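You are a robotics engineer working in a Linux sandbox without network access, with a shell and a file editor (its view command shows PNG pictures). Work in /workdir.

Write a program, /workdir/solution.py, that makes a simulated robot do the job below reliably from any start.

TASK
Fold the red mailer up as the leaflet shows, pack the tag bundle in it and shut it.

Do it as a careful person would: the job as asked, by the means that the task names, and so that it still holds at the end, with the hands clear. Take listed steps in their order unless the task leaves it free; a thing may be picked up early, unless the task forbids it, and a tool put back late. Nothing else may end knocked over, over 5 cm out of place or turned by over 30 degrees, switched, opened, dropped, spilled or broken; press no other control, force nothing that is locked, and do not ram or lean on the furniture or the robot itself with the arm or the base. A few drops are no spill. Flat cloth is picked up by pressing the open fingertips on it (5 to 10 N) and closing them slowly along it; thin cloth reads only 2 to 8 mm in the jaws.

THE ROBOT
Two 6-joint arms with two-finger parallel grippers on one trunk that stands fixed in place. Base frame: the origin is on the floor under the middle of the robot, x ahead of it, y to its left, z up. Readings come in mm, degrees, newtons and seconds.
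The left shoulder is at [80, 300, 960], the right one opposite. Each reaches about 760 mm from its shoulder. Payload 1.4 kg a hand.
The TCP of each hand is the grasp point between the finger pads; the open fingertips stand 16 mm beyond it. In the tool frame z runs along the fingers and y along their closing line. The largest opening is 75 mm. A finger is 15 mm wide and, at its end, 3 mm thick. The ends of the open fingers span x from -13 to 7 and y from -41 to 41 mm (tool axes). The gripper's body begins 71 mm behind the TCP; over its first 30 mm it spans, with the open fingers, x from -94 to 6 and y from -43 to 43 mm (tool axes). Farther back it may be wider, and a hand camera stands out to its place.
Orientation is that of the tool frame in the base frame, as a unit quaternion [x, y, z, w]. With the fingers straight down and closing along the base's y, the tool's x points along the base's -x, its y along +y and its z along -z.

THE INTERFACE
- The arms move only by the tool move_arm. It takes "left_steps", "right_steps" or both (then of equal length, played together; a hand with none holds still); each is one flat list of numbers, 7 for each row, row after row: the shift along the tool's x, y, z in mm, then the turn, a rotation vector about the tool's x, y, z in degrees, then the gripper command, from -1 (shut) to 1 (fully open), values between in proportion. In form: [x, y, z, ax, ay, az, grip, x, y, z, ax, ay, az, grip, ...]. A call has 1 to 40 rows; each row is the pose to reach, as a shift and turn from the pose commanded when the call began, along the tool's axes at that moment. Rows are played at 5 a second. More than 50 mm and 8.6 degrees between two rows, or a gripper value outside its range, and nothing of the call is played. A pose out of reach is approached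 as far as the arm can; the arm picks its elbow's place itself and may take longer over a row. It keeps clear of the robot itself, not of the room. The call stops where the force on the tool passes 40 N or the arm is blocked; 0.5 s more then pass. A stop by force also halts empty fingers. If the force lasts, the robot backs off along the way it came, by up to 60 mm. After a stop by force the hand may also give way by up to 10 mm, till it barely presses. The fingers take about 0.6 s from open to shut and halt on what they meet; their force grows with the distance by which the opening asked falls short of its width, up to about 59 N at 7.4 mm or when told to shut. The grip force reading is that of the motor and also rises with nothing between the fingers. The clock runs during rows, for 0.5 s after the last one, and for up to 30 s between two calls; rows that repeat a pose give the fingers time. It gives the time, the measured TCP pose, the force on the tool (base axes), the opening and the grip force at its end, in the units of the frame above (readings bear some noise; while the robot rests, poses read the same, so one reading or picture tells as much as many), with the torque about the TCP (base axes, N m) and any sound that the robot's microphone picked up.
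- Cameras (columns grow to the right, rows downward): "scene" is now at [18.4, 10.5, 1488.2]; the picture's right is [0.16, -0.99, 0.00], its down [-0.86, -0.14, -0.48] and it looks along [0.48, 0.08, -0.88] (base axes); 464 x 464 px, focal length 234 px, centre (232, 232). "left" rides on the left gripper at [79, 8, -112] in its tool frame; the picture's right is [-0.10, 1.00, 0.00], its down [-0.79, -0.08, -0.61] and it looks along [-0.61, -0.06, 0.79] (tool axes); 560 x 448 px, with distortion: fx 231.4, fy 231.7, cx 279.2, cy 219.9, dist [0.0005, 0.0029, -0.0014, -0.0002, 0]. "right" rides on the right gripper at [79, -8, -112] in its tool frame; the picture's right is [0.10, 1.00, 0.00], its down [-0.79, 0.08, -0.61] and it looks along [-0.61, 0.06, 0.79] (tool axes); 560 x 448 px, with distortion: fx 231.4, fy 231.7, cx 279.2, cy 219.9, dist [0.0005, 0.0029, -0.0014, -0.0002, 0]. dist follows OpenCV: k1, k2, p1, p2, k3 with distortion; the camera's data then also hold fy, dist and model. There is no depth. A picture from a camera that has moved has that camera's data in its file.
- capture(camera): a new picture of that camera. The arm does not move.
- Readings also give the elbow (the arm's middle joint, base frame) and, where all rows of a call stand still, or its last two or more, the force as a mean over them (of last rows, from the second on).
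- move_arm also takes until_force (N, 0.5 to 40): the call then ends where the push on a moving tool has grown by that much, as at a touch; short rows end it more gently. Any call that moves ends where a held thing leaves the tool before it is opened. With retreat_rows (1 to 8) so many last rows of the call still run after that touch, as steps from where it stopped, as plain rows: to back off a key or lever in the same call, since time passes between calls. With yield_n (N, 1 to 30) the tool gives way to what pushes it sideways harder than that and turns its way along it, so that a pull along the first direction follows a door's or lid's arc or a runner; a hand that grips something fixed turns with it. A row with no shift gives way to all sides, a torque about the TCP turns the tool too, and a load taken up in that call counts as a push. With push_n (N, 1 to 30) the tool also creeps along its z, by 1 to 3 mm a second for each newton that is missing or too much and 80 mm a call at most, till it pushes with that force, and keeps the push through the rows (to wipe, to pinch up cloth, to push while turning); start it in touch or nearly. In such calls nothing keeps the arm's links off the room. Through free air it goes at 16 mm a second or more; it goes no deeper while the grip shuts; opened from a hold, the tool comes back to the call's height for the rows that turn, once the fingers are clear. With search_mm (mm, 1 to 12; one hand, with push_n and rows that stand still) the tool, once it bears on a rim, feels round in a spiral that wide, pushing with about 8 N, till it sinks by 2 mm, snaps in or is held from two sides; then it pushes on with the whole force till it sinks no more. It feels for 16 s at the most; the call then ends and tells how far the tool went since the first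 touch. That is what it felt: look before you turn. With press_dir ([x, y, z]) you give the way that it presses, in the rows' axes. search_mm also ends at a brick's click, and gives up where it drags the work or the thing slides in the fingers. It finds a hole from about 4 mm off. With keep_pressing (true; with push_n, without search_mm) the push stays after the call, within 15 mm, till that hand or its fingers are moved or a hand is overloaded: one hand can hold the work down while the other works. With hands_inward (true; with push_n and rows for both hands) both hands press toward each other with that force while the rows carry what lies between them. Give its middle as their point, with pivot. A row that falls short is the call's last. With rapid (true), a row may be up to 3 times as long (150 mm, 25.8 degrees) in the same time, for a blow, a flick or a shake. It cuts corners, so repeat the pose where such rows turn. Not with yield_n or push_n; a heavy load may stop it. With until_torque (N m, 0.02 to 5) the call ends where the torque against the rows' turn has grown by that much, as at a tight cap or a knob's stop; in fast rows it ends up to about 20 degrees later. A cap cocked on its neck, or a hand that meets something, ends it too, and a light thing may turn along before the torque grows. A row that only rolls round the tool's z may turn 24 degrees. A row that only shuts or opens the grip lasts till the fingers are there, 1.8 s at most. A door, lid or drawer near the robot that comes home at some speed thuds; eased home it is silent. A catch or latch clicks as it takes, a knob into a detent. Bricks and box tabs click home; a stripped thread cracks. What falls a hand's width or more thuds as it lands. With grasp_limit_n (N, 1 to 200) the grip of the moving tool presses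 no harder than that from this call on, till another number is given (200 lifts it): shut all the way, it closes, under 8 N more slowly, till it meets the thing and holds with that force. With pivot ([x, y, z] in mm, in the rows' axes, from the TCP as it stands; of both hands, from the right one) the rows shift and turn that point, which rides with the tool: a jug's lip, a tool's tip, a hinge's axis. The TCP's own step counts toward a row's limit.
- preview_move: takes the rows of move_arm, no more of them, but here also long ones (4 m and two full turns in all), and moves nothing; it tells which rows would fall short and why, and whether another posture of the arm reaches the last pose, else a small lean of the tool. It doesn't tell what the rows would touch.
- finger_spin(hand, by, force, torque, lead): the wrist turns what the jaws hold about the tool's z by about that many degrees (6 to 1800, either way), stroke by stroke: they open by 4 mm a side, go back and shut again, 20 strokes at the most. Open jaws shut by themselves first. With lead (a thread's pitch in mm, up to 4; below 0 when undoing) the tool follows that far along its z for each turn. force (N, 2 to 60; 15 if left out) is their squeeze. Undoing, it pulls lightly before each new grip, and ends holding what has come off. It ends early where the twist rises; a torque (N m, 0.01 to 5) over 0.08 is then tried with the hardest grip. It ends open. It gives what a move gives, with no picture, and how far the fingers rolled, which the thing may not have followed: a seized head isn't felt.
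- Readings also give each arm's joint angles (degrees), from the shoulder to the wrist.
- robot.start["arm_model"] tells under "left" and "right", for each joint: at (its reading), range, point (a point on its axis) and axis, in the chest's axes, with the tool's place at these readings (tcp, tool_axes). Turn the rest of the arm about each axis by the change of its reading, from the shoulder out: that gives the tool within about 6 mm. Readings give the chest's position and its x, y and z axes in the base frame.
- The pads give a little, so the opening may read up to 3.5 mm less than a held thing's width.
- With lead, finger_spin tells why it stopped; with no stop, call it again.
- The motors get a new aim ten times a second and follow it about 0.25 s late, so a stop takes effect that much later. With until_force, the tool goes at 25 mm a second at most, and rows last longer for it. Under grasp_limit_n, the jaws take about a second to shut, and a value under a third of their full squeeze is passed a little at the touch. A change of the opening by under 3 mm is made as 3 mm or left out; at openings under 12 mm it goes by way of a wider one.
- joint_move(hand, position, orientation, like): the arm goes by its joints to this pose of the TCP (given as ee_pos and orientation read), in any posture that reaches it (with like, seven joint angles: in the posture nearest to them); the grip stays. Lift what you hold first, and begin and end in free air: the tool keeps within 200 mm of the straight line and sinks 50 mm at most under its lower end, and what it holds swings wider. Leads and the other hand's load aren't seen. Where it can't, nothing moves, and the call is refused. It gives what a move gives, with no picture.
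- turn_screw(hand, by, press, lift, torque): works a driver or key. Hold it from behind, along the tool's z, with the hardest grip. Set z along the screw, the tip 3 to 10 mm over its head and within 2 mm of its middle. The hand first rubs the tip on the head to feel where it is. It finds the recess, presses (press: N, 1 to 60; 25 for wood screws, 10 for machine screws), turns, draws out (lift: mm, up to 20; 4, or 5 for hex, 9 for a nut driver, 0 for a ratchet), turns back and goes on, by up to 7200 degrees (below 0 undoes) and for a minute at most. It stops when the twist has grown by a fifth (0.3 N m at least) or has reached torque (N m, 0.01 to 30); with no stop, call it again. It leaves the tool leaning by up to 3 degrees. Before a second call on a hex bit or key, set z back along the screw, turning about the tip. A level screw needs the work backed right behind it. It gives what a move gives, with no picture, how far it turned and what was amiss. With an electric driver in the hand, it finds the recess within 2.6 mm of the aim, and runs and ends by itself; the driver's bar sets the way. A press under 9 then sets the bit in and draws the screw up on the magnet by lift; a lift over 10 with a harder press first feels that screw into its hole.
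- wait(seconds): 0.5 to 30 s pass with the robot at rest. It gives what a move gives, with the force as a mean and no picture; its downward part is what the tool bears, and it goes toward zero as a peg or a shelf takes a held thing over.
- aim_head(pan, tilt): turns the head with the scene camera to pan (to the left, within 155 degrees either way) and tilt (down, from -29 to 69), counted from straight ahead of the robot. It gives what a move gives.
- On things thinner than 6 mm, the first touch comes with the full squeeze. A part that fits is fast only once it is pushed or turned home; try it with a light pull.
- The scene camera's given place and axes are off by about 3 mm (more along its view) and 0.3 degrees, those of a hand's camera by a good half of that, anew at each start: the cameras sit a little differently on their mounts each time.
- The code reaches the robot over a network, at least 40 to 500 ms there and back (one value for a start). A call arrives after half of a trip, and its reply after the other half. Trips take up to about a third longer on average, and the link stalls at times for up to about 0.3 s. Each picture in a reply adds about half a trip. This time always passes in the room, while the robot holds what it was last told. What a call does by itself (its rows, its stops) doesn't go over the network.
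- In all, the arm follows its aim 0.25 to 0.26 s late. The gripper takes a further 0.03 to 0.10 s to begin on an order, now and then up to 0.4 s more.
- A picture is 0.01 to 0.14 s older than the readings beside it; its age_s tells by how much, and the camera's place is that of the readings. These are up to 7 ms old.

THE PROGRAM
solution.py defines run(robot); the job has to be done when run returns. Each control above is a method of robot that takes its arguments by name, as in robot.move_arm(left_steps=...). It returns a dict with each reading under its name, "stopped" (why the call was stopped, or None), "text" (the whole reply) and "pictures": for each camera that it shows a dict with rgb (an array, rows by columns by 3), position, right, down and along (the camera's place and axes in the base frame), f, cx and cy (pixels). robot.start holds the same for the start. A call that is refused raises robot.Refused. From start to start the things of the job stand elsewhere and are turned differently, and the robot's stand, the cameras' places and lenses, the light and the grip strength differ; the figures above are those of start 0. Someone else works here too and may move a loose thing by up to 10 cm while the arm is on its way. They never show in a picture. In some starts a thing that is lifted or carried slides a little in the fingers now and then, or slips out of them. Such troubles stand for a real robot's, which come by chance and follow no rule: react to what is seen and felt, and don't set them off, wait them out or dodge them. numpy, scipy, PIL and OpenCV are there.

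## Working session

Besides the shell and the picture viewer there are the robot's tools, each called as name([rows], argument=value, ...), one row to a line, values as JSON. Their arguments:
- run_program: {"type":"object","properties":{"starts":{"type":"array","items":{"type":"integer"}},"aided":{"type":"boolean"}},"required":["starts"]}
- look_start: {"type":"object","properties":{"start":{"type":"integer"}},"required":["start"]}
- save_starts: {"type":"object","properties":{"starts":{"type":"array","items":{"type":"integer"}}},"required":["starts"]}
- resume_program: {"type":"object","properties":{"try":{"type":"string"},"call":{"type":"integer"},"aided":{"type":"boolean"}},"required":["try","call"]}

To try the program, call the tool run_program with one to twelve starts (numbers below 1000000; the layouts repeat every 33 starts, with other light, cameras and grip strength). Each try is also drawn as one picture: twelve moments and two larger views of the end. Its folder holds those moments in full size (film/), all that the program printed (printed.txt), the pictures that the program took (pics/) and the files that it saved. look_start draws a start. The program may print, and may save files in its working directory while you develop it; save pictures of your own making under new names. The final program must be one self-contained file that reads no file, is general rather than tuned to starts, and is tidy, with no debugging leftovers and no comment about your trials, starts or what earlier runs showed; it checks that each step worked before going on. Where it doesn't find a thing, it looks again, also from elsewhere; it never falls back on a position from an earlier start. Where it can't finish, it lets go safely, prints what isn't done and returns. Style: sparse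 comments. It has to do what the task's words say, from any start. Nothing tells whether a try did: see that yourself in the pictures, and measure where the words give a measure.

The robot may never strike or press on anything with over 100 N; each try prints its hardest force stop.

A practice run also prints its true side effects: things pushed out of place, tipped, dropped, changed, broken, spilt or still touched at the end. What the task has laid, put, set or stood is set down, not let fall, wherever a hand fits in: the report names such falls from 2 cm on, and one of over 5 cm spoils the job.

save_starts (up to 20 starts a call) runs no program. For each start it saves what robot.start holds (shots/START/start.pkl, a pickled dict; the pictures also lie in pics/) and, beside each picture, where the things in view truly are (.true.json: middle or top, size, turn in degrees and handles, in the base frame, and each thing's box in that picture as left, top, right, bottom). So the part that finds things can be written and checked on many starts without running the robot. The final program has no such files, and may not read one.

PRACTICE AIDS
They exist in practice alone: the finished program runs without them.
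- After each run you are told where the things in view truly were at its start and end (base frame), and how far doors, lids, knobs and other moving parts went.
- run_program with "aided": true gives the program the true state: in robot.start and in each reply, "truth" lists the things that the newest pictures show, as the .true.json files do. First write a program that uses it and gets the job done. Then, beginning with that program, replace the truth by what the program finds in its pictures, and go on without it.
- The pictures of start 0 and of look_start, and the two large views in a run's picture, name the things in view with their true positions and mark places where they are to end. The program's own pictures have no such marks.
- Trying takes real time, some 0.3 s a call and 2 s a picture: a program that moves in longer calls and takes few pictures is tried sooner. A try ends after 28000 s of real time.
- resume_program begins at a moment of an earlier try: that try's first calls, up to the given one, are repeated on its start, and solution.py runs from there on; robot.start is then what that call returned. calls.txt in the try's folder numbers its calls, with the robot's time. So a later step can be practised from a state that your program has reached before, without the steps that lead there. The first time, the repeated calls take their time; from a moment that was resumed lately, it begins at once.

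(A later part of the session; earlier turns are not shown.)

run_program(starts=[0,8,1,12], aided=true)

```text
start 0: the program ran to its end; ended at 254 s after 127 calls; force stops 0; side effects: none; picture: runs/078_start0/film.png
truly, at the start (base frame, mm): red mailer middle [353.0, 194.0, 741.0], turned -73.0 degrees; tag bundle middle [480.0, -62.0, 751.0], turned -123.0 degrees; red mailer inside top [357.0, 195.0, 742.0], turned -73.0 degrees; red mailer left wall top middle [316.0, 319.0, 741.0], turned to -0.0 degrees (shut 90.0, open 0.0); red mailer left outer wall middle [323.0, 294.0, 741.0], turned to -0.0 degrees (shut 90.0, open 0.0); red mailer left inner wall middle [308.0, 343.0, 741.0], turned to 0.0 degrees (shut 90.0, open 0.0); red mailer left front ear middle [260.0, 268.0, 741.0], turned to -0.0 degrees (shut 90.0, open 0.0); red mailer left back ear middle [390.0, 307.0, 741.0], turned to 0.0 degrees (shut 90.0, open 0.0); red mailer front wall middle [287.0, 174.0, 741.0], turned to 0.0 degrees (shut 90.0, open 0.0); red mailer back wall middle [420.0, 214.0, 741.0], turned to -0.0 degrees (shut 90.0, open 0.0); red mailer left lid wing middle [461.0, 320.0, 741.0], turned to 0.0 degrees (shut 90.0, open 0.0); red mailer lid middle [485.0, 234.0, 741.0], turned to -0.0 degrees (shut 90.0, open 0.0); red mailer right front ear middle [317.0, 81.0, 741.0], turned to -0.0 degrees (shut 90.0, open 0.0); red mailer right outer wall middle [383.0, 94.0, 741.0], turned to -0.0 degrees (shut 90.0, open 0.0); red mailer right back ear middle [446.0, 120.0, 741.0], turned to 0.0 degrees (shut 90.0, open 0.0); red mailer right wall top middle [391.0, 69.0, 741.0], turned to -0.0 degrees (shut 90.0, open 0.0)
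truly, at the end (base frame, mm): red mailer middle [306.0, 96.0, 741.0], turned -89.0 degrees; tag bundle middle [528.0, -101.0, 751.0], turned -90.0 degrees; red mailer inside top [310.0, 96.0, 742.0], turned -89.0 degrees; red mailer left inner wall middle [304.0, 251.0, 742.0], turned to 0.0 degrees (shut 90.0, open 0.0); red mailer left wall top middle [304.0, 226.0, 741.0], turned to 0.2 degrees (shut 90.0, open 0.0); red mailer left lid wing middle [394.0, 186.0, 823.0], turned to 0.2 degrees (shut 90.0, open 0.0); red mailer left outer wall middle [305.0, 200.0, 741.0], turned to 0.5 degrees (shut 90.0, open 0.0); red mailer left front ear middle [237.0, 193.0, 741.0], turned to 0.8 degrees (shut 90.0, open 0.0); red mailer left back ear middle [359.0, 194.0, 761.0], turned to -1.1 degrees (shut 90.0, open 0.0)
truly, parts that move: red mailer left wall top turns from 90 (shut) to 0 (open) degrees: -0 at the start, -0 to 0.2 on the way, 0.2 at the end; red mailer left outer wall turns from 90 (shut) to 0 (open) degrees: -0 at the start, -0 to 0.7 on the way, 0.5 at the end; red mailer left inner wall turns from 90 (shut) to 0 (open) degrees: 0 at the start, 0 to 0 on the way, 0 at the end; red mailer left front ear turns from 90 (shut) to 0 (open) degrees: -0 at the start, -0 to 0.8 on the way, 0.8 at the end; red mailer left back ear turns from 90 (shut) to 0 (open) degrees: 0 at the start, -4.8 to 0.2 on the way, -1.1 at the end; red mailer front wall turns from 90 (shut) to 0 (open) degrees: 0 at the start, 0 to 0.1 on the way, 0.1 at the end; red mailer back wall turns from 90 (shut) to 0 (open) degrees: -0 at the start, -0 to 140 on the way, 69.7 at the end; red mailer left lid wing turns from 90 (shut) to 0 (open) degrees: 0 at the start, 0 to 0.2 on the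 way, 0.2 at the end

start 8: the program ran to its end; ended at 64 s after 27 calls; force stops 1, the hardest at 44 N; side effects: tag mailer lid is still touched; picture: runs/078_start8/film.png
truly, at the start (base frame, mm): red mailer middle [459.0, 138.0, 741.0], turned -127.0 degrees; tag bundle middle [562.0, -96.0, 751.0], turned 175.0 degrees; red mailer inside top [462.0, 135.0, 742.0], turned -127.0 degrees; red mailer front wall middle [404.0, 179.0, 741.0], turned to 0.0 degrees (shut 90.0, open 0.0); red mailer right front ear middle [346.0, 101.0, 741.0], turned to -0.0 degrees (shut 90.0, open 0.0); red mailer left front ear middle [464.0, 256.0, 741.0], turned to -0.0 degrees (shut 90.0, open 0.0); red mailer right outer wall middle [396.0, 54.0, 741.0], turned to -0.0 degrees (shut 90.0, open 0.0); red mailer left outer wall middle [522.0, 221.0, 741.0], turned to -0.0 degrees (shut 90.0, open 0.0); red mailer right wall top middle [380.0, 34.0, 741.0], turned to -0.0 degrees (shut 90.0, open 0.0); red mailer right inner wall middle [365.0, 14.0, 741.0], turned to 0.0 degrees (shut 90.0, open 0.0); red mailer left wall top middle [538.0, 241.0, 741.0], turned to -0.0 degrees (shut 90.0, open 0.0); red mailer back wall middle [514.0, 95.0, 741.0], turned to -0.0 degrees (shut 90.0, open 0.0); red mailer left inner wall middle [553.0, 261.0, 741.0], turned to 0.0 degrees (shut 90.0, open 0.0); red mailer right back ear middle [454.0, 19.0, 741.0], turned to 0.0 degrees (shut 90.0, open 0.0); red mailer left back ear middle [572.0, 174.0, 741.0], turned to 0.0 degrees (shut 90.0, open 0.0); red mailer lid middle [569.0, 54.0, 741.0], turned to -0.0 degrees (shut 90.0, open 0.0)
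truly, at the end (base frame, mm): red mailer middle [385.0, 153.0, 741.0], turned -63.0 degrees; tag bundle middle [562.0, -96.0, 751.0], turned 175.0 degrees; red mailer inside top [388.0, 154.0, 742.0], turned -63.0 degrees; red mailer lid middle [508.0, 215.0, 741.0], turned to 0.0 degrees (shut 90.0, open 0.0); red mailer right inner wall middle [455.0, 14.0, 741.0], turned to 0.1 degrees (shut 90.0, open 0.0); red mailer back wall middle [447.0, 184.0, 741.0], turned to -0.0 degrees (shut 90.0, open 0.0); red mailer left lid wing middle [469.0, 295.0, 741.0], turned to 0.2 degrees (shut 90.0, open 0.0); red mailer right wall top middle [443.0, 36.0, 741.0], turned to -0.0 degrees (shut 90.0, open 0.0); red mailer tuck flap middle [566.0, 244.0, 741.0], turned to 0.1 degrees (shut 90.0, open 0.0); red mailer left back ear middle [401.0, 270.0, 741.0], turned to 0.1 degrees (shut 90.0, open 0.0); red mailer right back ear middle [489.0, 96.0, 741.0], turned to 0.2 degrees (shut 90.0, open 0.0); red mailer right outer wall middle [432.0, 59.0, 741.0], turned to 0.0 degrees (shut 90.0, open 0.0); red mailer right lid wing middle [549.0, 135.0, 741.0], turned to 0.2 degrees (shut 90.0, open 0.0); red mailer left outer wall middle [338.0, 246.0, 741.0], turned to -0.0 degrees (shut 90.0, open 0.0); red mailer right front ear middle [368.0, 35.0, 741.0], turned to 0.0 degrees (shut 90.0, open 0.0); red mailer left inner wall middle [315.0, 291.0, 741.0], turned to 0.0 degrees (shut 90.0, open 0.0)
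truly, parts that move: red mailer front wall turns from 90 (shut) to 0 (open) degrees: 0 at the start, 0 to 0 on the way, -0 at the end; red mailer right front ear turns from 90 (shut) to 0 (open) degrees: -0 at the start, -0 to -0 on the way, 0 at the end; red mailer left front ear turns from 90 (shut) to 0 (open) degrees: -0 at the start, -0 to -0 on the way, -0 at the end; red mailer right outer wall turns from 90 (shut) to 0 (open) degrees: -0 at the start, -0 to -0 on the way, 0 at the end; red mailer left outer wall turns from 90 (shut) to 0 (open) degrees: -0 at the start, -0 to -0 on the way, -0 at the end; red mailer right wall top turns from 90 (shut) to 0 (open) degrees: -0 at the start, -0 to -0 on the way, -0 at the end; red mailer right inner wall turns from 90 (shut) to 0 (open) degrees: 0 at the start, 0 to 0.1 on the way, 0.1 at the end; red mailer left wall top turns from 90 (shut) to 0 (open) degrees: -0 at the start, -0 to -0 on the way, -0 at the end

start 1: the program ran to its end; ended at 247 s after 138 calls; force stops 0; side effects: tag mailer is still touched; picture: runs/078_start1/film.png
truly, at the start (base frame, mm): red mailer middle [489.0, 232.0, 741.0], turned -101.0 degrees; tag bundle middle [594.0, -22.0, 751.0], turned -15.0 degrees; red mailer inside top [493.0, 231.0, 742.0], turned -101.0 degrees; red mailer front wall middle [421.0, 245.0, 741.0], turned to 0.0 degrees (shut 90.0, open 0.0); red mailer left front ear middle [441.0, 341.0, 741.0], turned to -0.0 degrees (shut 90.0, open 0.0); red mailer right front ear middle [403.0, 149.0, 741.0], turned to -0.0 degrees (shut 90.0, open 0.0); red mailer left outer wall middle [509.0, 334.0, 741.0], turned to -0.0 degrees (shut 90.0, open 0.0); red mailer right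 outer wall middle [469.0, 129.0, 741.0], turned to -0.0 degrees (shut 90.0, open 0.0); red mailer left wall top middle [514.0, 360.0, 741.0], turned to -0.0 degrees (shut 90.0, open 0.0); red mailer right wall top middle [464.0, 104.0, 741.0], turned to -0.0 degrees (shut 90.0, open 0.0); red mailer left inner wall middle [519.0, 384.0, 741.0], turned to 0.0 degrees (shut 90.0, open 0.0); red mailer right inner wall middle [459.0, 79.0, 741.0], turned to 0.0 degrees (shut 90.0, open 0.0); red mailer back wall middle [557.0, 218.0, 741.0], turned to -0.0 degrees (shut 90.0, open 0.0); red mailer left back ear middle [574.0, 315.0, 741.0], turned to 0.0 degrees (shut 90.0, open 0.0); red mailer right back ear middle [536.0, 123.0, 741.0], turned to 0.0 degrees (shut 90.0, open 0.0)
truly, at the end (base frame, mm): red mailer middle [438.0, 96.0, 741.0], turned -90.0 degrees; tag bundle middle [584.0, -127.0, 751.0], turned -24.0 degrees; red mailer inside top [442.0, 96.0, 742.0], turned -90.0 degrees; red mailer front wall middle [369.0, 96.0, 741.0], turned to 0.1 degrees (shut 90.0, open 0.0); red mailer back wall middle [493.0, 96.0, 763.0], turned to 68.6 degrees (shut 90.0, open 0.0); red mailer left front ear middle [370.0, 193.0, 741.0], turned to 0.8 degrees (shut 90.0, open 0.0); red mailer left outer wall middle [438.0, 200.0, 741.0], turned to 0.8 degrees (shut 90.0, open 0.0); red mailer right front ear middle [371.0, -2.0, 741.0], turned to 0.0 degrees (shut 90.0, open 0.0); red mailer right outer wall middle [438.0, -9.0, 741.0], turned to 0.1 degrees (shut 90.0, open 0.0); red mailer left back ear middle [493.0, 194.0, 761.0], turned to -1.1 degrees (shut 90.0, open 0.0); red mailer right back ear middle [493.0, -2.0, 761.0], turned to -1.1 degrees (shut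 90.0, open 0.0); red mailer left wall top middle [438.0, 226.0, 742.0], turned to 0.0 degrees (shut 90.0, open 0.0); red mailer lid middle [523.0, 96.0, 824.0], turned to -7.5 degrees (shut 90.0, open 0.0); red mailer right wall top middle [438.0, -35.0, 741.0], turned to 0.2 degrees (shut 90.0, open 0.0); red mailer left inner wall middle [438.0, 251.0, 742.0], turned to -0.0 degrees (shut 90.0, open 0.0); red mailer left lid wing middle [524.0, 185.0, 825.0], turned to 0.1 degrees (shut 90.0, open 0.0)
truly, parts that move: red mailer front wall turns from 90 (shut) to 0 (open) degrees: 0 at the start, 0 to 0.1 on the way, 0.1 at the end; red mailer left front ear turns from 90 (shut) to 0 (open) degrees: -0 at the start, -0 to 0.8 on the way, 0.8 at the end; red mailer right front ear turns from 90 (shut) to 0 (open) degrees: -0 at the start, -0 to -0 on the way, 0 at the end; red mailer left outer wall turns from 90 (shut) to 0 (open) degrees: -0 at the start, -0.1 to 0.8 on the way, 0.8 at the end; red mailer right outer wall turns from 90 (shut) to 0 (open) degrees: -0 at the start, -2.3 to 0.1 on the way, 0.1 at the end; red mailer left wall top turns from 90 (shut) to 0 (open) degrees: -0 at the start, -0 to -0 on the way, 0 at the end; red mailer right wall top turns from 90 (shut) to 0 (open) degrees: -0 at the start, -0 to 0.6 on the way, 0.2 at the end; red mailer left inner wall turns from 90 (shut) to 0 (open) degrees: 0 at the start, 0 to 0 on the way, -0 at the end

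start 12: the program ran to its end; ended at 341 s after 190 calls; force stops 1, the hardest at 40 N; side effects: tag mailer is still touched; picture: runs/078_start12/film.png
truly, at the start (base frame, mm): red mailer middle [384.0, 73.0, 741.0], turned -112.0 degrees; tag bundle middle [504.0, -100.0, 753.0], turned 5.0 degrees; red mailer inside top [387.0, 71.0, 742.0], turned -112.0 degrees; red mailer front wall middle [320.0, 98.0, 741.0], turned to 0.0 degrees (shut 90.0, open 0.0); red mailer left front ear middle [358.0, 189.0, 741.0], turned to 0.0 degrees (shut 90.0, open 0.0); red mailer left outer wall middle [423.0, 169.0, 741.0], turned to -0.0 degrees (shut 90.0, open 0.0); red mailer left wall top middle [432.0, 193.0, 741.0], turned to -0.0 degrees (shut 90.0, open 0.0); red mailer right front ear middle [284.0, 7.0, 741.0], turned to -0.0 degrees (shut 90.0, open 0.0); red mailer left inner wall middle [442.0, 217.0, 741.0], turned to 0.0 degrees (shut 90.0, open 0.0); red mailer left back ear middle [483.0, 138.0, 741.0], turned to 0.0 degrees (shut 90.0, open 0.0); red mailer back wall middle [448.0, 47.0, 741.0], turned to -0.0 degrees (shut 90.0, open 0.0); red mailer right outer wall middle [345.0, -24.0, 741.0], turned to -0.0 degrees (shut 90.0, open 0.0); red mailer right wall top middle [335.0, -48.0, 741.0], turned to -0.0 degrees (shut 90.0, open 0.0); red mailer right back ear middle [410.0, -43.0, 741.0], turned to -0.0 degrees (shut 90.0, open 0.0); red mailer right inner wall middle [326.0, -72.0, 741.0], turned to -0.0 degrees (shut 90.0, open 0.0); red mailer lid middle [512.0, 21.0, 741.0], turned to -0.0 degrees (shut 90.0, open 0.0)
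truly, at the end (base frame, mm): red mailer middle [413.0, 72.0, 741.0], turned -91.0 degrees; tag bundle middle [551.0, -157.0, 751.0], turned 90.0 degrees; red mailer inside top [417.0, 72.0, 742.0], turned -91.0 degrees; red mailer right front ear middle [353.0, -25.0, 758.0], turned to 0.7 degrees (shut 90.0, open 0.0); red mailer front wall middle [353.0, 73.0, 759.0], turned to 51.7 degrees (shut 90.0, open 0.0); red mailer back wall middle [474.0, 72.0, 759.0], turned to 51.5 degrees (shut 90.0, open 0.0); red mailer left front ear middle [370.0, 150.0, 770.0], turned to 94.6 degrees (shut 90.0, open 0.0); red mailer right outer wall middle [412.0, -32.0, 741.0], turned to 0.0 degrees (shut 90.0, open 0.0); red mailer right wall top middle [412.0, -58.0, 741.0], turned to 0.2 degrees (shut 90.0, open 0.0); red mailer left back ear middle [458.0, 152.0, 770.0], turned to 86.0 degrees (shut 90.0, open 0.0); red mailer right inner wall middle [412.0, -83.0, 741.0], turned to 0.3 degrees (shut 90.0, open 0.0); red mailer left outer wall middle [414.0, 177.0, 741.0], turned to 0.3 degrees (shut 90.0, open 0.0); red mailer left wall top middle [414.0, 203.0, 741.0], turned to 0.0 degrees (shut 90.0, open 0.0); red mailer lid middle [525.0, 71.0, 804.0], turned to -15.7 degrees (shut 90.0, open 0.0); red mailer right back ear middle [472.0, -26.0, 758.0], turned to -1.0 degrees (shut 90.0, open 0.0); red mailer left inner wall middle [415.0, 228.0, 741.0], turned to 0.0 degrees (shut 90.0, open 0.0)
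truly, parts that move: red mailer front wall turns from 90 (shut) to 0 (open) degrees: 0 at the start, 0 to 88.1 on the way, 51.7 at the end; red mailer left front ear turns from 90 (shut) to 0 (open) degrees: 0 at the start, 0 to 105.3 on the way, 94.6 at the end; red mailer left outer wall turns from 90 (shut) to 0 (open) degrees: -0 at the start, -0 to 0.5 on the way, 0.3 at the end; red mailer left wall top turns from 90 (shut) to 0 (open) degrees: -0 at the start, -0 to 0.1 on the way, 0 at the end; red mailer right front ear turns from 90 (shut) to 0 (open) degrees: -0 at the start, -0 to 0.7 on the way, 0.7 at the end; red mailer left inner wall turns from 90 (shut) to 0 (open) degrees: 0 at the start, 0 to 0 on the way, 0 at the end; red mailer left back ear turns from 90 (shut) to 0 (open) degrees: 0 at the start, -4 to 86.1 on the way, 86 at the end; red mailer back wall turns from 90 (shut) to 0 (open) degrees: -0 at the start, -0 to 139.9 on the way, 51.5 at the end
```

```bash
cd /workdir; for s in 0 8 1 12; do echo "#### $s"; cut -c1-190 runs/078_start$s/out.txt | grep -v '^   *\[\|^[0-9]*    ' ; done
```

```text
#### 0
== 0 finding the things call 0 t=0 cpu=1
 3 stock [355.  194.2 -73.2] [1.9 0.2 0.1] table 224 -170 512 [ 582. -138.]
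   3 bundle [ 485.   -62.  -124.5] 0.86 [ 3.1 -0.2 -1.6] ([480.0, -62.0, 751.0], 0)
 4 calibrate s [355. 194. -73.] e[-0.3 -0.  -0. ] 1.00/321 
   sights  l0.99/262/8 l0.99/215/8 l1.00/227/5 r0.98/236/6 r1.00/226/5 r1.00/215/8 s0.99/320/4 cost 9.9 n 82 shift [-2.6  0.2  0. ]
 20 stock [352.1 194.3 -73.2] [-1.   0.4  0.1] table 218 -168 508 [ 574. -138.]
   20 bundle [ 478.   -62.  -124.5] 0.86 [-1.  -0.4 -1.6] ([480.0, -62.0, 751.0], 0)
   22 bundle [ 478.  -65. -123.] 0.93 [-1.  -3.4 -0.1] ([480.0, -62.0, 751.0], 0)
 29 clear_bundle s [352. 194. -73.] e[-0.6 -0.3 -0. ] 0.99/319 
   30 bundle [ 527.  -101.   -91.5] 0.86 [-0.  -0.4 -1.6] ([528.0, -101.0, 751.0], 0)
 35 bring_blank slr [352. 194. -73.] e[-0.2  0.3 -0.2] 0.96/606 
 41 bring_blank slr [366. 129. -11.] e[ 0.7 -0.5  0.3] 0.82/389 
 47 bring_blank slr [365. 130. -11.] e[-0.1  1.   0. ] 0.96/401 
 53 bring_blank slr [377. 104.   0.] e[-0.2  0.8  0. ] 0.97/466 
 56 calibrate s [376. 103.   0.] e[-1.  -0.2 -0. ] 1.00/325 
   sights  l0.95/154/1 l0.92/200/2 l0.97/221/2 l0.97/188/2 l0.99/182/1 r0.98/210/2 r0.99/233/1 r1.00/217/1 r0.99/266/2 r0.99/213/2 s0.99/324/2 cost 45.4 n 148 shift [-3.1 -0.6 -0.1  0.4 -0.3
 80 stock [376.3 102.8   0. ] [-1.6 -0.1 -0.1] table 218 -170 508 [ 580. -140.]
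   80 bundle [ 526.  -102.   -91.5] 0.85 [-0.4 -0.9 -1.4] ([528.0, -101.0, 751.0], 0)
== 1 back wall call 80 t=167 cpu=13
 83 hold sr [376. 102.   0.] e[ 0.  -1.   0.2] 1.00/406 back=-0 lid=0
 87 back_wall sr [376. 103.   0.] e[-0.2  0.3  0.2] 0.99/381 back=0 lid=0
 98 lift_lid slr [376. 102.   0.] e[-0.7 -0.6  0.1] 0.94/347 back=49 lid=36
 102 pinch_lid slr [377. 103.   0.] e[1.  0.1 0.1] 0.90/365 back=52 lid=37
 110 back_wall slr [377. 104.   0.] e[1.  1.1 0.2] 0.96/377 back=90 lid=-8
 116 drag_by_lid sl [303.  96. -90.] e[-0.5  0.9 -0.3] 0.73/301 back=91 lid=-9
 120 hold slr [304.  96. -90.] e[ 0.1  0.1 -0.3] 0.78/427 back=90 lid=-7
 127 attempt s [304.  96. -90.] e[-0.2  0.4 -0.4] 0.97/314 back=69? lid=-14?
== 2 front wall call 127 t=253 cpu=16
Trouble: the left arm doesn't reach

== end call 127 t=253 cpu=17
#### 8
== 0 finding the things call 0 t=0 cpu=1
 3 stock [ 462.5  142.  -127. ] [3.6 4.5 0.2] table 322 -264 412 [ 724. -218.]
   3 bundle [566.  -92.  175.5] 0.59 [ 0.4 -0.5  0.3] ([562.0, -96.0, 751.0], 0)
 4 calibrate s [ 462.  142. -127.] e[-0.7  0.1 -0. ] 0.98/314 
   sights  l0.99/219/12 l0.98/255/6 l0.99/231/7 r0.99/218/12 r0.99/284/7 r0.99/212/21 s0.98/313/3 cost 11.5 n 82 shift [-2.2 -3.3 -0.2]
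 20 stock [ 459.7  138.8 -127.2] [ 0.7  1.4 -0. ] table 318 -266 408 [ 718. -220.]
   20 bundle [561.  -94.  175.5] 0.57 [-1.7  0.6  0.5] ([562.0, -96.0, 751.0], 0)
 25 bring_blank slr [ 459.  138. -127.] e[-1.  -0.8 -0. ] 0.95/520 
   ! 27 ['stops so far: 1, the hardest at 44 N', 'stopped in row 28 (right hand): the force on the tool passed its limit at 44 N (the readings are from after the stop); the commanded pose is
Trouble: the arm stopped: stopped in row 28 (right hand): the force on the tool passed its limit at 44 N (the readings are from after the stop); the commanded pose is now the measured one

== end call 27 t=64 cpu=6
#### 1
== 0 finding the things call 0 t=0 cpu=1
 3 stock [ 491.7  235.1 -100.8] [2.9 3.2 0.2] table 374 -164 510 [784. -40.]
   3 bundle [599.  -18.  -13.5] 0.63 [2.1 0.8 1.3] ([594.0, -22.0, 751.0], 0)
 4 calibrate s [ 492.  235. -101.] e[-0.1 -0.1  0. ] 0.96/306 
   sights  l0.99/219/8 l1.00/188/13 l0.99/212/14 r1.00/211/5 r0.99/204/5 r0.96/281/9 s0.96/307/3 cost 14.8 n 82 shift [-1.4 -0.2  0. ]
 20 stock [ 490.2  234.7 -100.8] [1.4 2.9 0.2] table 372 -164 508 [782. -40.]
   20 bundle [597.  -18.  -13.5] 0.62 [1.6 1.1 1.3] ([594.0, -22.0, 751.0], 0)
   22 bundle [599. -19. -15.] 0.87 [ 3.6  0.1 -0.2] ([594.0, -22.0, 751.0], 0)
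 27 clear_bundle s [ 490.  235. -101.] e[-0.1  0.2 -0. ] 0.96/306 
   28 bundle [ 587. -122.  -24.] 0.62 [ 1.6  2.1 -0.2] ([584.0, -127.0, 751.0], 0)
 33 bring_blank slr [ 491.  235. -101.] e[0.8 0.6 0.2] 0.95/553 
 39 bring_blank slr [407. 150. -21.] e[0.7 0.9 0.2] 0.92/499 
 44 bring_blank slr [407. 150. -21.] e[0.8 1.5 0.3] 0.91/459 
 50 bring_blank slr [427. 119.   1.] e[0.6 1.6 0.1] 0.91/420 
 53 calibrate s [427. 118.   1.] e[1.2 0.4 0.2] 0.87/283 
   sights  l0.63/155/2 l1.00/233/3 l1.00/263/4 l0.93/166/1 l0.94/244/2 r0.94/201/1 r0.95/273/1 r0.92/248/2 r0.95/180/1 r0.94/240/1 s0.88/287/6 cost 43.1 n 142 shift [-1.6 -0.4  0.  -0.2 -0.1
 77 stock [427.1 117.8   0.8] [2.2 3.1 0.4] table 372 -166 510 [780. -40.]
   77 bundle [ 588. -122.  -24.] 0.63 [ 1.8  1.9 -0.4] ([584.0, -127.0, 751.0], 0)
== 1 back wall call 77 t=150 cpu=15
 80 hold sr [427. 117.   1.] e[ 0. -1. -0.] 0.88/418 back=0 lid=0
 84 back_wall sr [427. 118.   1.] e[-0.2  0.1 -0.1] 0.87/345 back=-0 lid=1
 95 lift_lid slr [427. 117.   1.] e[-0.3 -1.  -0.1] 0.89/422 back=5 lid=9
 102 lift_lid slr [426. 117.   1.] e[-0.9 -1.5 -0. ] 0.84/249 back=32 lid=60
 106 pinch_lid slr [428. 119.   0.] e[ 1.3  0.7 -0.4] 0.83/267 back=33 lid=56
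 114 back_wall slr [428. 119.   0.] e[ 0.4 -0.3 -0.2] 0.94/297 back=90 lid=-8
 120 drag_by_lid sl [441.  97. -90.] e[ 0.5 -1.5 -0.2] 0.75/304 back=88 lid=-0
 124 hold slr [441.  97. -90.] e[ 0.5 -1.5 -0.2] 0.78/431 back=88 lid=-0
 131 attempt s [441.  98. -90.] e[ 1.  -0.3 -0. ] 0.86/275 back=9? lid=48?
 134 hold sr [441.  98. -90.] e[ 0.7 -0.5 -0.1] 0.91/326 back=68 lid=-6
 138 back_wall sr [442.  98. -90.] e[ 1.4 -0.3  0. ] 0.89/278 back=69 lid=-8
Trouble: the left arm doesn't reach

== end call 138 t=246 cpu=20
#### 12
== 0 finding the things call 0 t=0 cpu=1
 3 stock [ 381.8   72.6 -111.7] [-2.1 -0.3  0.2] table 266 -218 456 [676. -28.]
   3 bundle [ 504.  -100.     4.5] 0.83 [ 2.1  0.3 -0.7] ([504.0, -100.0, 753.0], 3)
 4 calibrate s [ 382.   73. -112.] e[ 0.1  0.3 -0. ] 0.93/302 
   sights  l0.93/239/9 l0.89/212/3 l0.91/189/5 r0.96/234/6 r1.00/211/8 r0.95/211/7 s0.92/298/2 cost 6.7 n 82 shift [-1.2 -1.2 -0.3]
 20 stock [ 380.7   71.7 -112. ] [-3.2 -1.2 -0. ] table 266 -220 454 [674. -30.]
   20 bundle [ 502.  -101.     4.5] 0.83 [ 1.2  0.2 -0.5] ([504.0, -100.0, 753.0], 3)
   22 bundle [ 505.  -102.     4.5] 0.92 [ 4.2 -0.8 -0.5] ([504.0, -100.0, 753.0], 3)
 29 clear_bundle s [ 381.   72. -112.] e[ 0.3 -0.3 -0. ] 0.96/309 
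   30 bundle [ 546.  -157.    91.5] 0.85 [-1.8  1.2  1.5] ([551.0, -157.0, 751.0], 0)
 35 bring_blank slr [ 381.   71. -112.] e[ 0.7 -0.4  0. ] 0.96/566 
 41 bring_blank slr [359. 133. -20.] e[ 0.3  0.4 -0.1] 0.93/487 
 46 bring_blank slr [360. 133. -20.] e[ 1.3  0.4 -0.1] 0.93/489 
 52 bring_blank slr [380. 114.   1.] e[0.6 0.6 0.1] 0.94/449 
 55 calibrate s [379. 114.   1.] e[-0.4 -0.1  0.1] 0.93/303 
   sights  l0.79/193/2 l0.94/165/1 l0.97/174/3 l0.84/210/2 l0.97/256/4 r0.99/196/0 r0.96/233/1 r0.94/195/2 r0.93/198/1 r0.95/221/0 s0.92/300/3 cost 38.2 n 148 shift [-1.4 -1.7 -0.3  0.3  0.4
 79 stock [379.3 114.1   0.9] [-3.3 -0.9  0.1] table 264 -220 456 [674. -30.]
   79 bundle [ 546.  -157.    91.5] 0.85 [-1.7  0.9  1.4] ([551.0, -157.0, 751.0], 0)
== 1 back wall call 79 t=151 cpu=14
 82 hold sr [381. 113.   1.] e[ 1.3 -1.4 -0. ] 0.96/392 back=-0 lid=0
 86 back_wall sr [379. 114.   1.] e[ 0.1 -0.1  0.1] 0.96/362 back=0 lid=-0
 97 lift_lid slr [379. 113.   1.] e[-0.1 -1.2 -0. ] 0.94/330 back=64 lid=13
 101 pinch_lid slr [380. 114.   1.] e[ 0.3 -0.5 -0.1] 0.88/334 back=69 lid=18
 109 back_wall slr [380. 114.   1.] e[0.2 0.3 0.1] 0.98/378 back=87 lid=-6
 115 drag_by_lid sl [344. 100. -90.] e[ 1.3  0.1 -0.4] 0.61/244 back=89 lid=-7 tilt2
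 119 hold slr [345.  99. -90.] e[ 1.6 -0.1 -0.6] 0.66/369 back=89 lid=-7 tilt2
 126 attempt s [344. 100. -89.] e[ 0.4  0.3 -0.1] 0.86/277 back=65? lid=-13?
== 2 front wall call 126 t=225 cpu=18
 129 hold sr [344.  99. -89.] e[ 0.4 -0.6 -0.2] 0.90/434 front=-0 back=65 lid=-13
 133 front_wall sr [344. 101. -90.] e[-0.1  0.6 -0.3] 0.83/357 front=0 back=66 lid=-14
 140 front_wall slr [354.  99. -96.] e[ 0.7 -0.8 -0.4] 0.88/428 front=70 back=65 lid=-16
 148 attempt s [409.  72. -91.] e[ 0.8 -0.1 -0. ] 0.93/373 front=66? back=65? lid=-16?
== 3 left ears call 148 t=270 cpu=20
 151 hold sr [409.  71. -91.] e[ 0.7 -0.5  0. ] 0.91/486 front=66 back=63 lid=-14
 155 ears sr [409.  72. -91.] e[ 0.5  0.2 -0. ] 0.90/444 front=66 back=63 lid=-13
 162 ears slr [408.  72. -90.] e[-0.2  0.4  0.1] 0.74/412 front=53 back=65 lid=-17 Lfe=82
 170 ears slr [409.  72. -90.] e[-0.   0.4  0.1] 0.76/442 front=52 back=65 lid=-15 Lfe=92
 177 ears slr [409.  72. -90.] e[-0.   0.4  0.1] 0.76/498 front=52 back=52 lid=-16 Lfe=92 Lbe=85
 181 attempt s [410.  73. -91.] e[1.4 0.3 0.1] 0.87/288 front=53? back=52? lid=-17? Lfe=94 Lbe=88?
== 4 right ears call 181 t=328 cpu=22
 184 hold sl [408.  72. -90.] e[-1.2  0.2  0. ] 0.77/435 front=55 back=50 lid=-13 Lfe=94 Lbe=86
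 188 ears sl [410.  72. -91.] e[ 0.7  0.  -0.1] 0.76/361 front=53 back=50 lid=-15 Lfe=94 Lbe=86
   ! 190 ['stops so far: 1, the hardest at 40 N', 'stopped in row 2 (right hand): the force on the tool passed its limit at 40 N (the readings are from after the stop); the commanded pose is
Trouble: the arm stopped: stopped in row 2 (right hand): the force on the tool passed its limit at 40 N (the readings are from after the stop); the commanded pose is now the measured one

== end call 190 t=341 cpu=23
```

```bash
cd /workdir; for s in 0 8 1 12; do echo "#### $s"; grep -A1 '^Trouble' runs/078_start$s/out.txt | cut -c1-250; done; tail -4 runs/078_start8/calls.txt | cut -c1-600; grep '! 27' runs/078_start8/out.txt; ls runs/078_start8/pics | tail -8;  ls runs/078_start8/film
```

```text
#### 0
Trouble: the left arm doesn't reach
    127 play:623 < travel:825 < take_lid:1441 < front_wall:1500 < attempt:1789 [ -1.1 584.2 343.3 494.3 131.9 190.1  80.9  12.4 139.4]
#### 8
Trouble: the arm stopped: stopped in row 28 (right hand): the force on the tool passed its limit at 44 N (the readings are from after the stop); the commanded pose is now the measured one
    27 take:653 < play:638 < together:675 < drag:1152 < bring_blank:1173 < prepare:1746 < attempt:1789 [ 20.5 125.9  76.3  80.7  69.2 125.8  31.6  20.8 273.4]
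#### 1
Trouble: the left arm doesn't reach
    138 play:623 < travel:825 < take_lid:1441 < back_wall:1459 < attempt:1789 [-21.4 105.3  85.4  73.5 143.5 198.1  88.7  12.6 222. ]
#### 12
Trouble: the arm stopped: stopped in row 2 (right hand): the force on the tool passed its limit at 40 N (the readings are from after the stop); the commanded pose is now the measured one
    190 take:653 < play:638 < together:675 < go:665 < ears:1564 < attempt:1789 [ 16.6 172.9  92.6  87.1 110.2 110.   30.1  13.  255.4]
24 54.1 s capture
25 54.3 s capture
26 57.1 s move_arm
27 63.5 s move_arm
   ! 27 ['stops so far: 1, the hardest at 44 N', 'stopped in row 28 (right hand): the force on the tool passed its limit at 44 N (the readings are from after the stop); the commanded pose is now the measured one']
024_scene.json
024_scene.png
028_scene.json
028_scene.png
029_left.json
029_left.png
030_right.json
030_right.png
00_0s.png
01_3s.png
02_5s.png
03_11s.png
04_20s.png
05_30s.png
06_44s.png
07_45s.png
08_50s.png
09_54s.png
10_63s.png
11_64s.png
```

View /workdir/runs/078_start8/film.png

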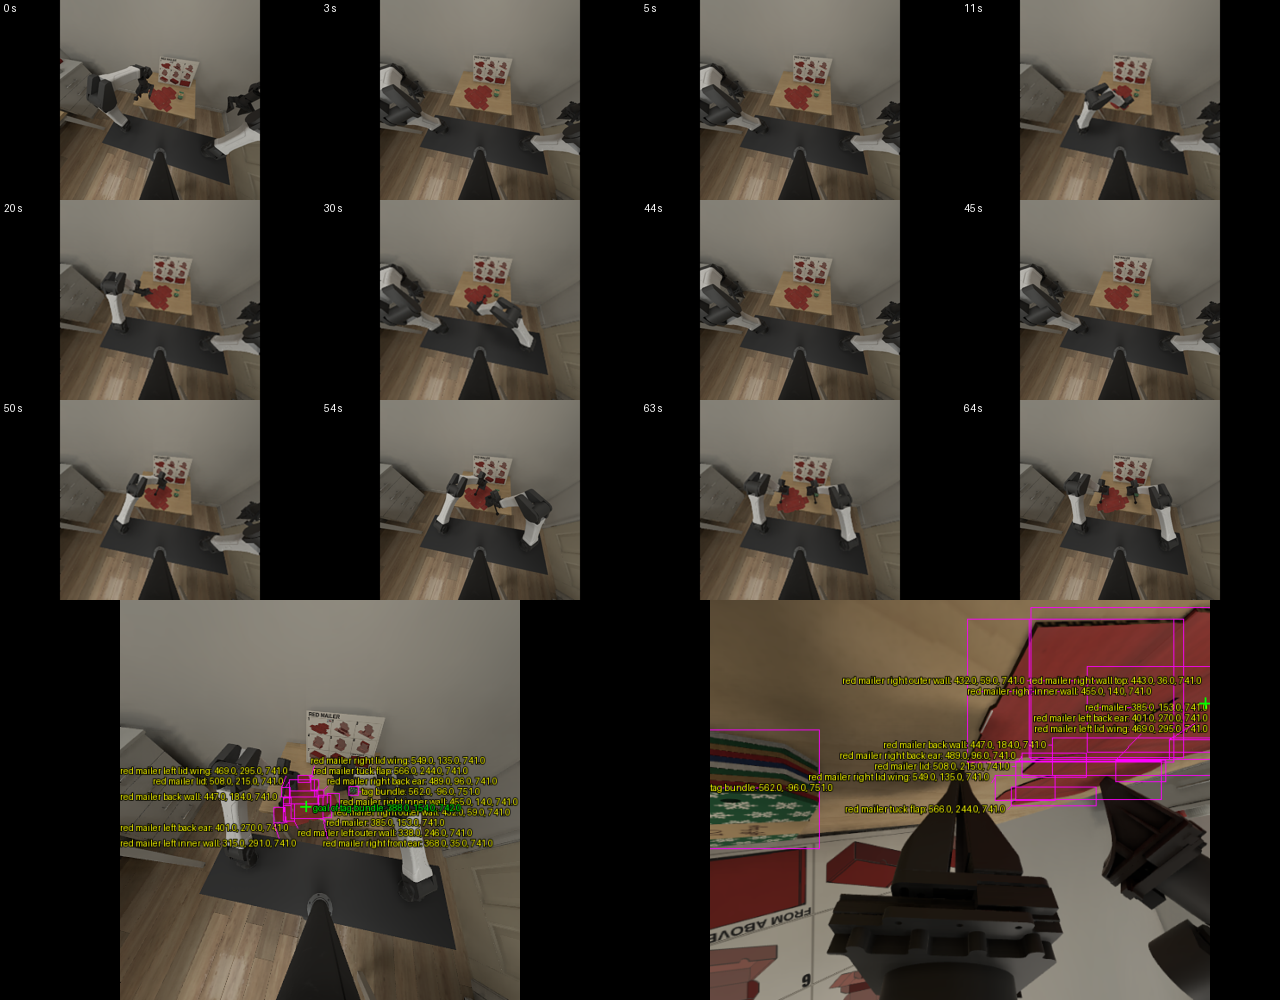

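```bash
cd /workdir; cat dev/c_view.py | sed -n 1,175p; cat dev/fitc.py
```

```text
# ---------------------------------------------------------------- pictures

class View:
    """A picture with the place of its camera."""

    def __init__(self, picture):
        self.rgb = picture['rgb'].astype(np.float32)
        u, _, vt = np.linalg.svd(np.column_stack([picture[k] for k in ('right', 'down', 'along')]))
        self.position, self.axes = np.array(picture['position'], float), u @ vt
        self.focal = vec(picture['f'], picture.get('fy', picture['f']))
        self.centre = vec(picture['cx'], picture['cy'])
        self.dist = picture.get('dist', np.zeros(5))
        self.smooth = cv2.GaussianBlur(self.rgb, (0, 0), 0.5)
        self.red = reddish(self.smooth)
        self.hidden = np.zeros(self.red.shape, np.uint8)
        self.doubt = 1.0, 0.15  # of its place, in mm and degrees

    def nudged(self, by):
        view = copy.copy(self)
        view.position, view.axes = self.position + by[:3], spin(by[3:6]) @ self.axes
        return view

    def project(self, points):
        c = (points - self.position) @ self.axes
        z = np.where(c[..., 2] > 15, c[..., 2], np.nan)
        x, y = c[..., 0] / z, c[..., 1] / z
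        k1, k2, p1, p2, k3 = self.dist
        r2 = np.minimum(x * x + y * y, 4)
        k = 1 + r2 * (k1 + r2 * (k2 + r2 * k3))
        xy = np.stack([x * k + 2 * p1 * x * y + p2 * (r2 + 2 * x * x), y * k + p1 * (r2 + 2 * y * y) + 2 * p2 * x * y], -1)
        return xy * self.focal + self.centre

    def shows(self, px, margin=4):
        h, w = self.red.shape
        px = np.nan_to_num(px)
        inside = (px[..., 0] > margin) & (px[..., 0] < w - margin) & (px[..., 1] > margin) & (px[..., 1] < h - margin)
        return inside & (self.hidden[px[..., 1].clip(0, h - 1).astype(int), px[..., 0].clip(0, w - 1).astype(int)] == 0)

    def paint(self, pieces):
        """The pixels that convex pieces cover, each given by points."""
        mask = np.zeros(self.red.shape, np.uint8)
        for px in map(self.project, pieces):
            px = px[np.isfinite(px[:, 0])]
            if len(px) > 2:
                cv2.fillConvexPoly(mask, cv2.convexHull(np.round(px * 8).astype(np.int32)), 1, shift=3)
        return mask

    def from_above(self, image, xs, ys, z=TABLE):
        """An image laid out on a level plane: rows along x, columns along y."""
        x, y = np.meshgrid(xs, ys, indexing='ij')
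        px = np.nan_to_num(self.project(np.stack([x, y, np.full(x.shape, z)], -1)), nan=-9).astype(np.float32)
        return cv2.remap(image.astype(np.float32), px[..., 0], px[..., 1], cv2.INTER_LINEAR)

    def votes(self, mask):
        return (2.0 * mask - 1) * (self.hidden == 0)


def reddish(rgb):
    return (rgb[..., 0] > 1.8 * rgb[..., 1] + 4) & (rgb[..., 2] > 0.6 * rgb[..., 1] - 6)


def flat_labels():
    """Which panel each spot of the flat blank belongs to, four spots a millimetre."""
    labels = np.full((1920, 1920), 255, np.uint8)
    for k, outline in enumerate(OUTLINES.values()):
        cv2.fillPoly(labels, [np.round((outline[:, 1::-1] + 240) * 4).astype(np.int32)], k)
    return labels


def edge_points(step=3.5):
    """Points along each panel's outline: panel, point, outward normal."""
    rows = []
    for k, outline in enumerate(OUTLINES.values()):
        for a, b in zip(outline, np.roll(outline, -1, axis=0)):
            count = int(np.linalg.norm(b - a) / step)
            rows += [[k, *a + (b - a) * (i + 0.5) / count, *unit(cross(b - a, UP))] for i in range(count)]
    rows = np.array([row for row in rows if abs(row[1]) < END - 1 or abs(row[2]) > 12])
    return rows[:, 0].astype(int), rows[:, 1:4], rows[:, 4:]


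def carries(crease, name):
    return name is not None and (name == crease or carries(crease, PANELS[name][0]))


LABELS = flat_labels()
EDGE_PANEL, EDGE_POINT, EDGE_NORMAL = edge_points()
CARRIES = np.array([[carries(crease, name) for crease in CREASES] for name in PANELS])


def covered(mailer, eye, points):
    """Whether the rays from an eye through the points meet card."""
    met = np.zeros(len(points), bool)
    for k, name in enumerate(PANELS):
        start = mailer.local(eye, name)
        ray = mailer.local(points, name) - start
        far = (CARD / 2 - start[2]) / np.where(ray[:, 2] == 0, 1e-9, ray[:, 2])
        spot = np.round((start[:2] + far[:, None] * ray[:, :2] + 240) * 4).clip(0, 1919).astype(int)
        met |= (far > 0) & (LABELS[spot[:, 0], spot[:, 1]] == k)
    return met


def outline(view, mailer):
    """The mailer's outline as a camera would see it: panels, points, pixels and outward directions in the picture."""
    R, t = (np.array(x)[EDGE_PANEL] for x in zip(*map(mailer.pose, PANELS)))
    P, N, Z = np.einsum('nij,nj->ni', R, EDGE_POINT) + t, np.einsum('nij,nj->ni', R, EDGE_NORMAL), R[:, :, 2]
    along, ray = np.cross(Z, N), P - view.position
    out = np.cross(along, ray)
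    out *= (np.sign((out * N).sum(1)) / np.linalg.norm(out, axis=1))[:, None]
    pixel = np.linalg.norm(ray, axis=1, keepdims=True) / view.focal[0]
    free = ~covered(mailer, view.position, P + 0.6 * out) & ~covered(mailer, view.position, P + 3 * pixel * out)
    P = P + out * CARD / 2 * np.abs((Z * out).sum(1, keepdims=True))
    px = view.project(P)
    n = (view.project(P + along) - px)[:, ::-1] * (1, -1)
    n *= (np.sign((n * (view.project(P + out) - px)).sum(1)) / np.linalg.norm(n, axis=1))[:, None]
    ok = free & np.isfinite(n[:, 0]) & view.shows(px - 3 * n) & view.shows(px + 3 * n)
    return EDGE_PANEL[ok], P[ok], px[ok], n[ok]


def edge_offsets(view, px, n, reach):
    """How far out from each pixel the nearest border of the red lies; NaN where there is none."""
    line = (px[:, None] + np.arange(-reach - 4, reach + 4.1, 0.5)[:, None] * n[:, None]).astype(np.float32)
    rgb = cv2.remap(view.smooth, line[..., 0], line[..., 1], cv2.INTER_LINEAR)
    red, green = reddish(rgb), rgb[..., 1]
    step = green[:, 4:] - green[:, :-4]
    a, b, c = step[:, 5:-7], step[:, 6:-6], step[:, 7:-5]
    found = (b >= a) & (b > c) & (b > 9) & (red[:, :-16] | red[:, 4:-12]) & ~red[:, 16:] & view.shows(line[:, 12:-4])
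    found &= b > 0.6 * maximum_filter1d(step, 13, axis=1)[:, 6:-6]
    offsets = np.arange(-reach, reach + 0.1, 0.5) + 0.25 * (a - c) / np.minimum(a - 2 * b + c, -1e-3)
    offsets = np.where(found, offsets, np.nan)
    return offsets[np.arange(len(px)), np.nan_to_num(np.abs(offsets), nan=999).argmin(1)]


def slopes(view, mailer, panel, P, n):
    """How outline pixels move with the mailer's place and creases, and with the camera's place and the red's spread."""
    g = np.column_stack([((view.project(P + 0.1 * e) - view.project(P)) * n).sum(1) * 10 for e in np.eye(3)])

    def turning(axis, at):
        return np.radians((g * np.cross(axis, P - at)).sum(1))
    creases = [turning(mailer.way(*axis, 0, parent), mailer.at(*at, CARD / 2, parent)) for parent, at, axis, _ in map(PANELS.get, CREASES)]
    return (np.column_stack([g[:, :2], turning(UP, mailer.origin), np.array(creases).T * CARRIES[panel]]),
            np.column_stack([-g, *[-turning(e, view.position) for e in np.eye(3)], np.ones(len(P))]))


class Fit:
    """The mailer and the cameras, moved from a guess till the outlines match the pictures."""

    def __init__(self, views, guess, doubt, reaches=(24, 24, 16, 16, 10, 6, 4, 3, 2)):
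        size = len(doubt)
        prior = np.diag(1 / np.concatenate([doubt] + [[*np.repeat(view.doubt, 3), 0.3] for view in views]) ** 2)
        x, self.guess, self.mailer, self.views = np.zeros(len(prior)), guess, guess, list(views)
        for reach in reaches:
            H, pull, misses = prior.copy(), -prior @ x, []
            for k, view in enumerate(self.views):
                panel, P, px, n = outline(view, self.mailer)
                if len(P) < 3:
                    continue
                span = max(min(reach, int(reach * 1.6 * view.focal[0] / np.linalg.norm(P.mean(0) - view.position))), 2)
                miss = edge_offsets(view, px, n, span) - x[size + 7 * k + 6]
                ok = np.isfinite(miss)
                J = np.zeros((ok.sum(), len(x)))
                J[:, :size], J[:, size + 7 * k:size + 7 * k + 7] = slopes(view, self.mailer, panel[ok], P[ok], n[ok])
                scale = max(span / 4, 0.6)
                weight = 1 / (scale ** 2 + miss[ok] ** 2)
                H += J.T * weight @ J
                pull += J.T * weight @ miss[ok]
                misses += list(miss)
            x += np.linalg.solve(H, pull)
            self.mailer = Mailer(guess.place + x[:3], {name: guess.angles[name] + d for name, d in zip(CREASES, x[3:size])})
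            self.views = [view.nudged(x[size + 7 * k:]) for k, view in enumerate(views)]
        self.spread = np.linalg.inv(H)
        self.matched = int((np.abs(misses) < 1.2).sum())
        self.share = self.matched / max(len(misses), 1)

import sys; sys.path.insert(0,'/workdir')
from lib import *
import pickle,re
np.set_printoptions(precision=0,suppress=True,linewidth=200)
d=pickle.load(open('runs/014_start11/coll.pk','rb'))
def frames(h,p,R):
    q=ik(h,p,R)[0]; _,_,ax,P=fk(h,q); side=ax[1]
    f=lambda z:np.column_stack([cross(side,z),side,z])
    z=R[:,2]; x0=cross(side,unit(P[4]-P[3]))
    return np.array([np.c_[f(unit(P[3]-P[2])),P[3]],np.c_[f(unit(P[4]-P[3])),P[4]],np.c_[x0,cross(z,x0),z,P[4]],np.c_[R,p]])
B=[];F=[]
for poses,t in d:
    m=re.search(r'\(row (\d+): the arm would meet the other',t)
    g=lambda k:(frames('left',*poses[k][:2]),frames('right',*poses[k][3:5]))
    if m and int(m.group(1))>2:
        k=int(m.group(1))-1; B.append(g(k-1)); F+=[g(j) for j in range(k-3,-1,-6)][:2]
    elif 'every row' in t: F+=[g(k) for k in (39,33,27,20)]
B=np.array(B);F=np.array(F); print(B.shape,F.shape)
S=np.array([(0,0,0,-140,45),(0,0,0,-70,45),(0,0,0,0,55),(1,0,0,-30,55),(1,-30,0,0,55),(1,30,0,0,55),(2,0,0,20,40),(3,-44,0,-110,45),(3,-44,0,-75,50),(3,-20,0,-35,35),(3,0,0,0,20),(3,79,0,-112,25),(3,20,0,-120,25)],float)
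L=S[:,0].astype(int); hand=L==3
def gap(x,D,which=False):
    x=x.reshape(-1,4); C=np.einsum('nasij,sj->nasi',D[:,:,L],np.c_[x[:,:3],np.ones(len(L))])
    g=np.linalg.norm(C[:,0,:,None]-C[:,1,None],axis=3)-x[:,3,None]-x[None,:,3]+1000*(hand[:,None]&hand[None])
    g=g.reshape(len(D),-1)
    return (g.argmin(1) if which else g.min(1))
x0=S[:,1:].ravel()
f=lambda x:np.r_[gap(x,B),np.minimum(gap(x,F),0),(x-x0)*0.05]
r=least_squares(f,x0,loss='soft_l1',f_scale=3,max_nfev=150)
print(np.c_[L,r.x.reshape(-1,4)]); g=gap(r.x,B); print(np.percentile(g,[0,1,5,25,50,75,95,99,100])); print(np.percentile(gap(r.x,F),[0,1,5]))
import collections; print(collections.Counter(tuple(sorted(map(int,divmod(w,len(L))))) for w in gap(r.x,B,True)).most_common(25))
```

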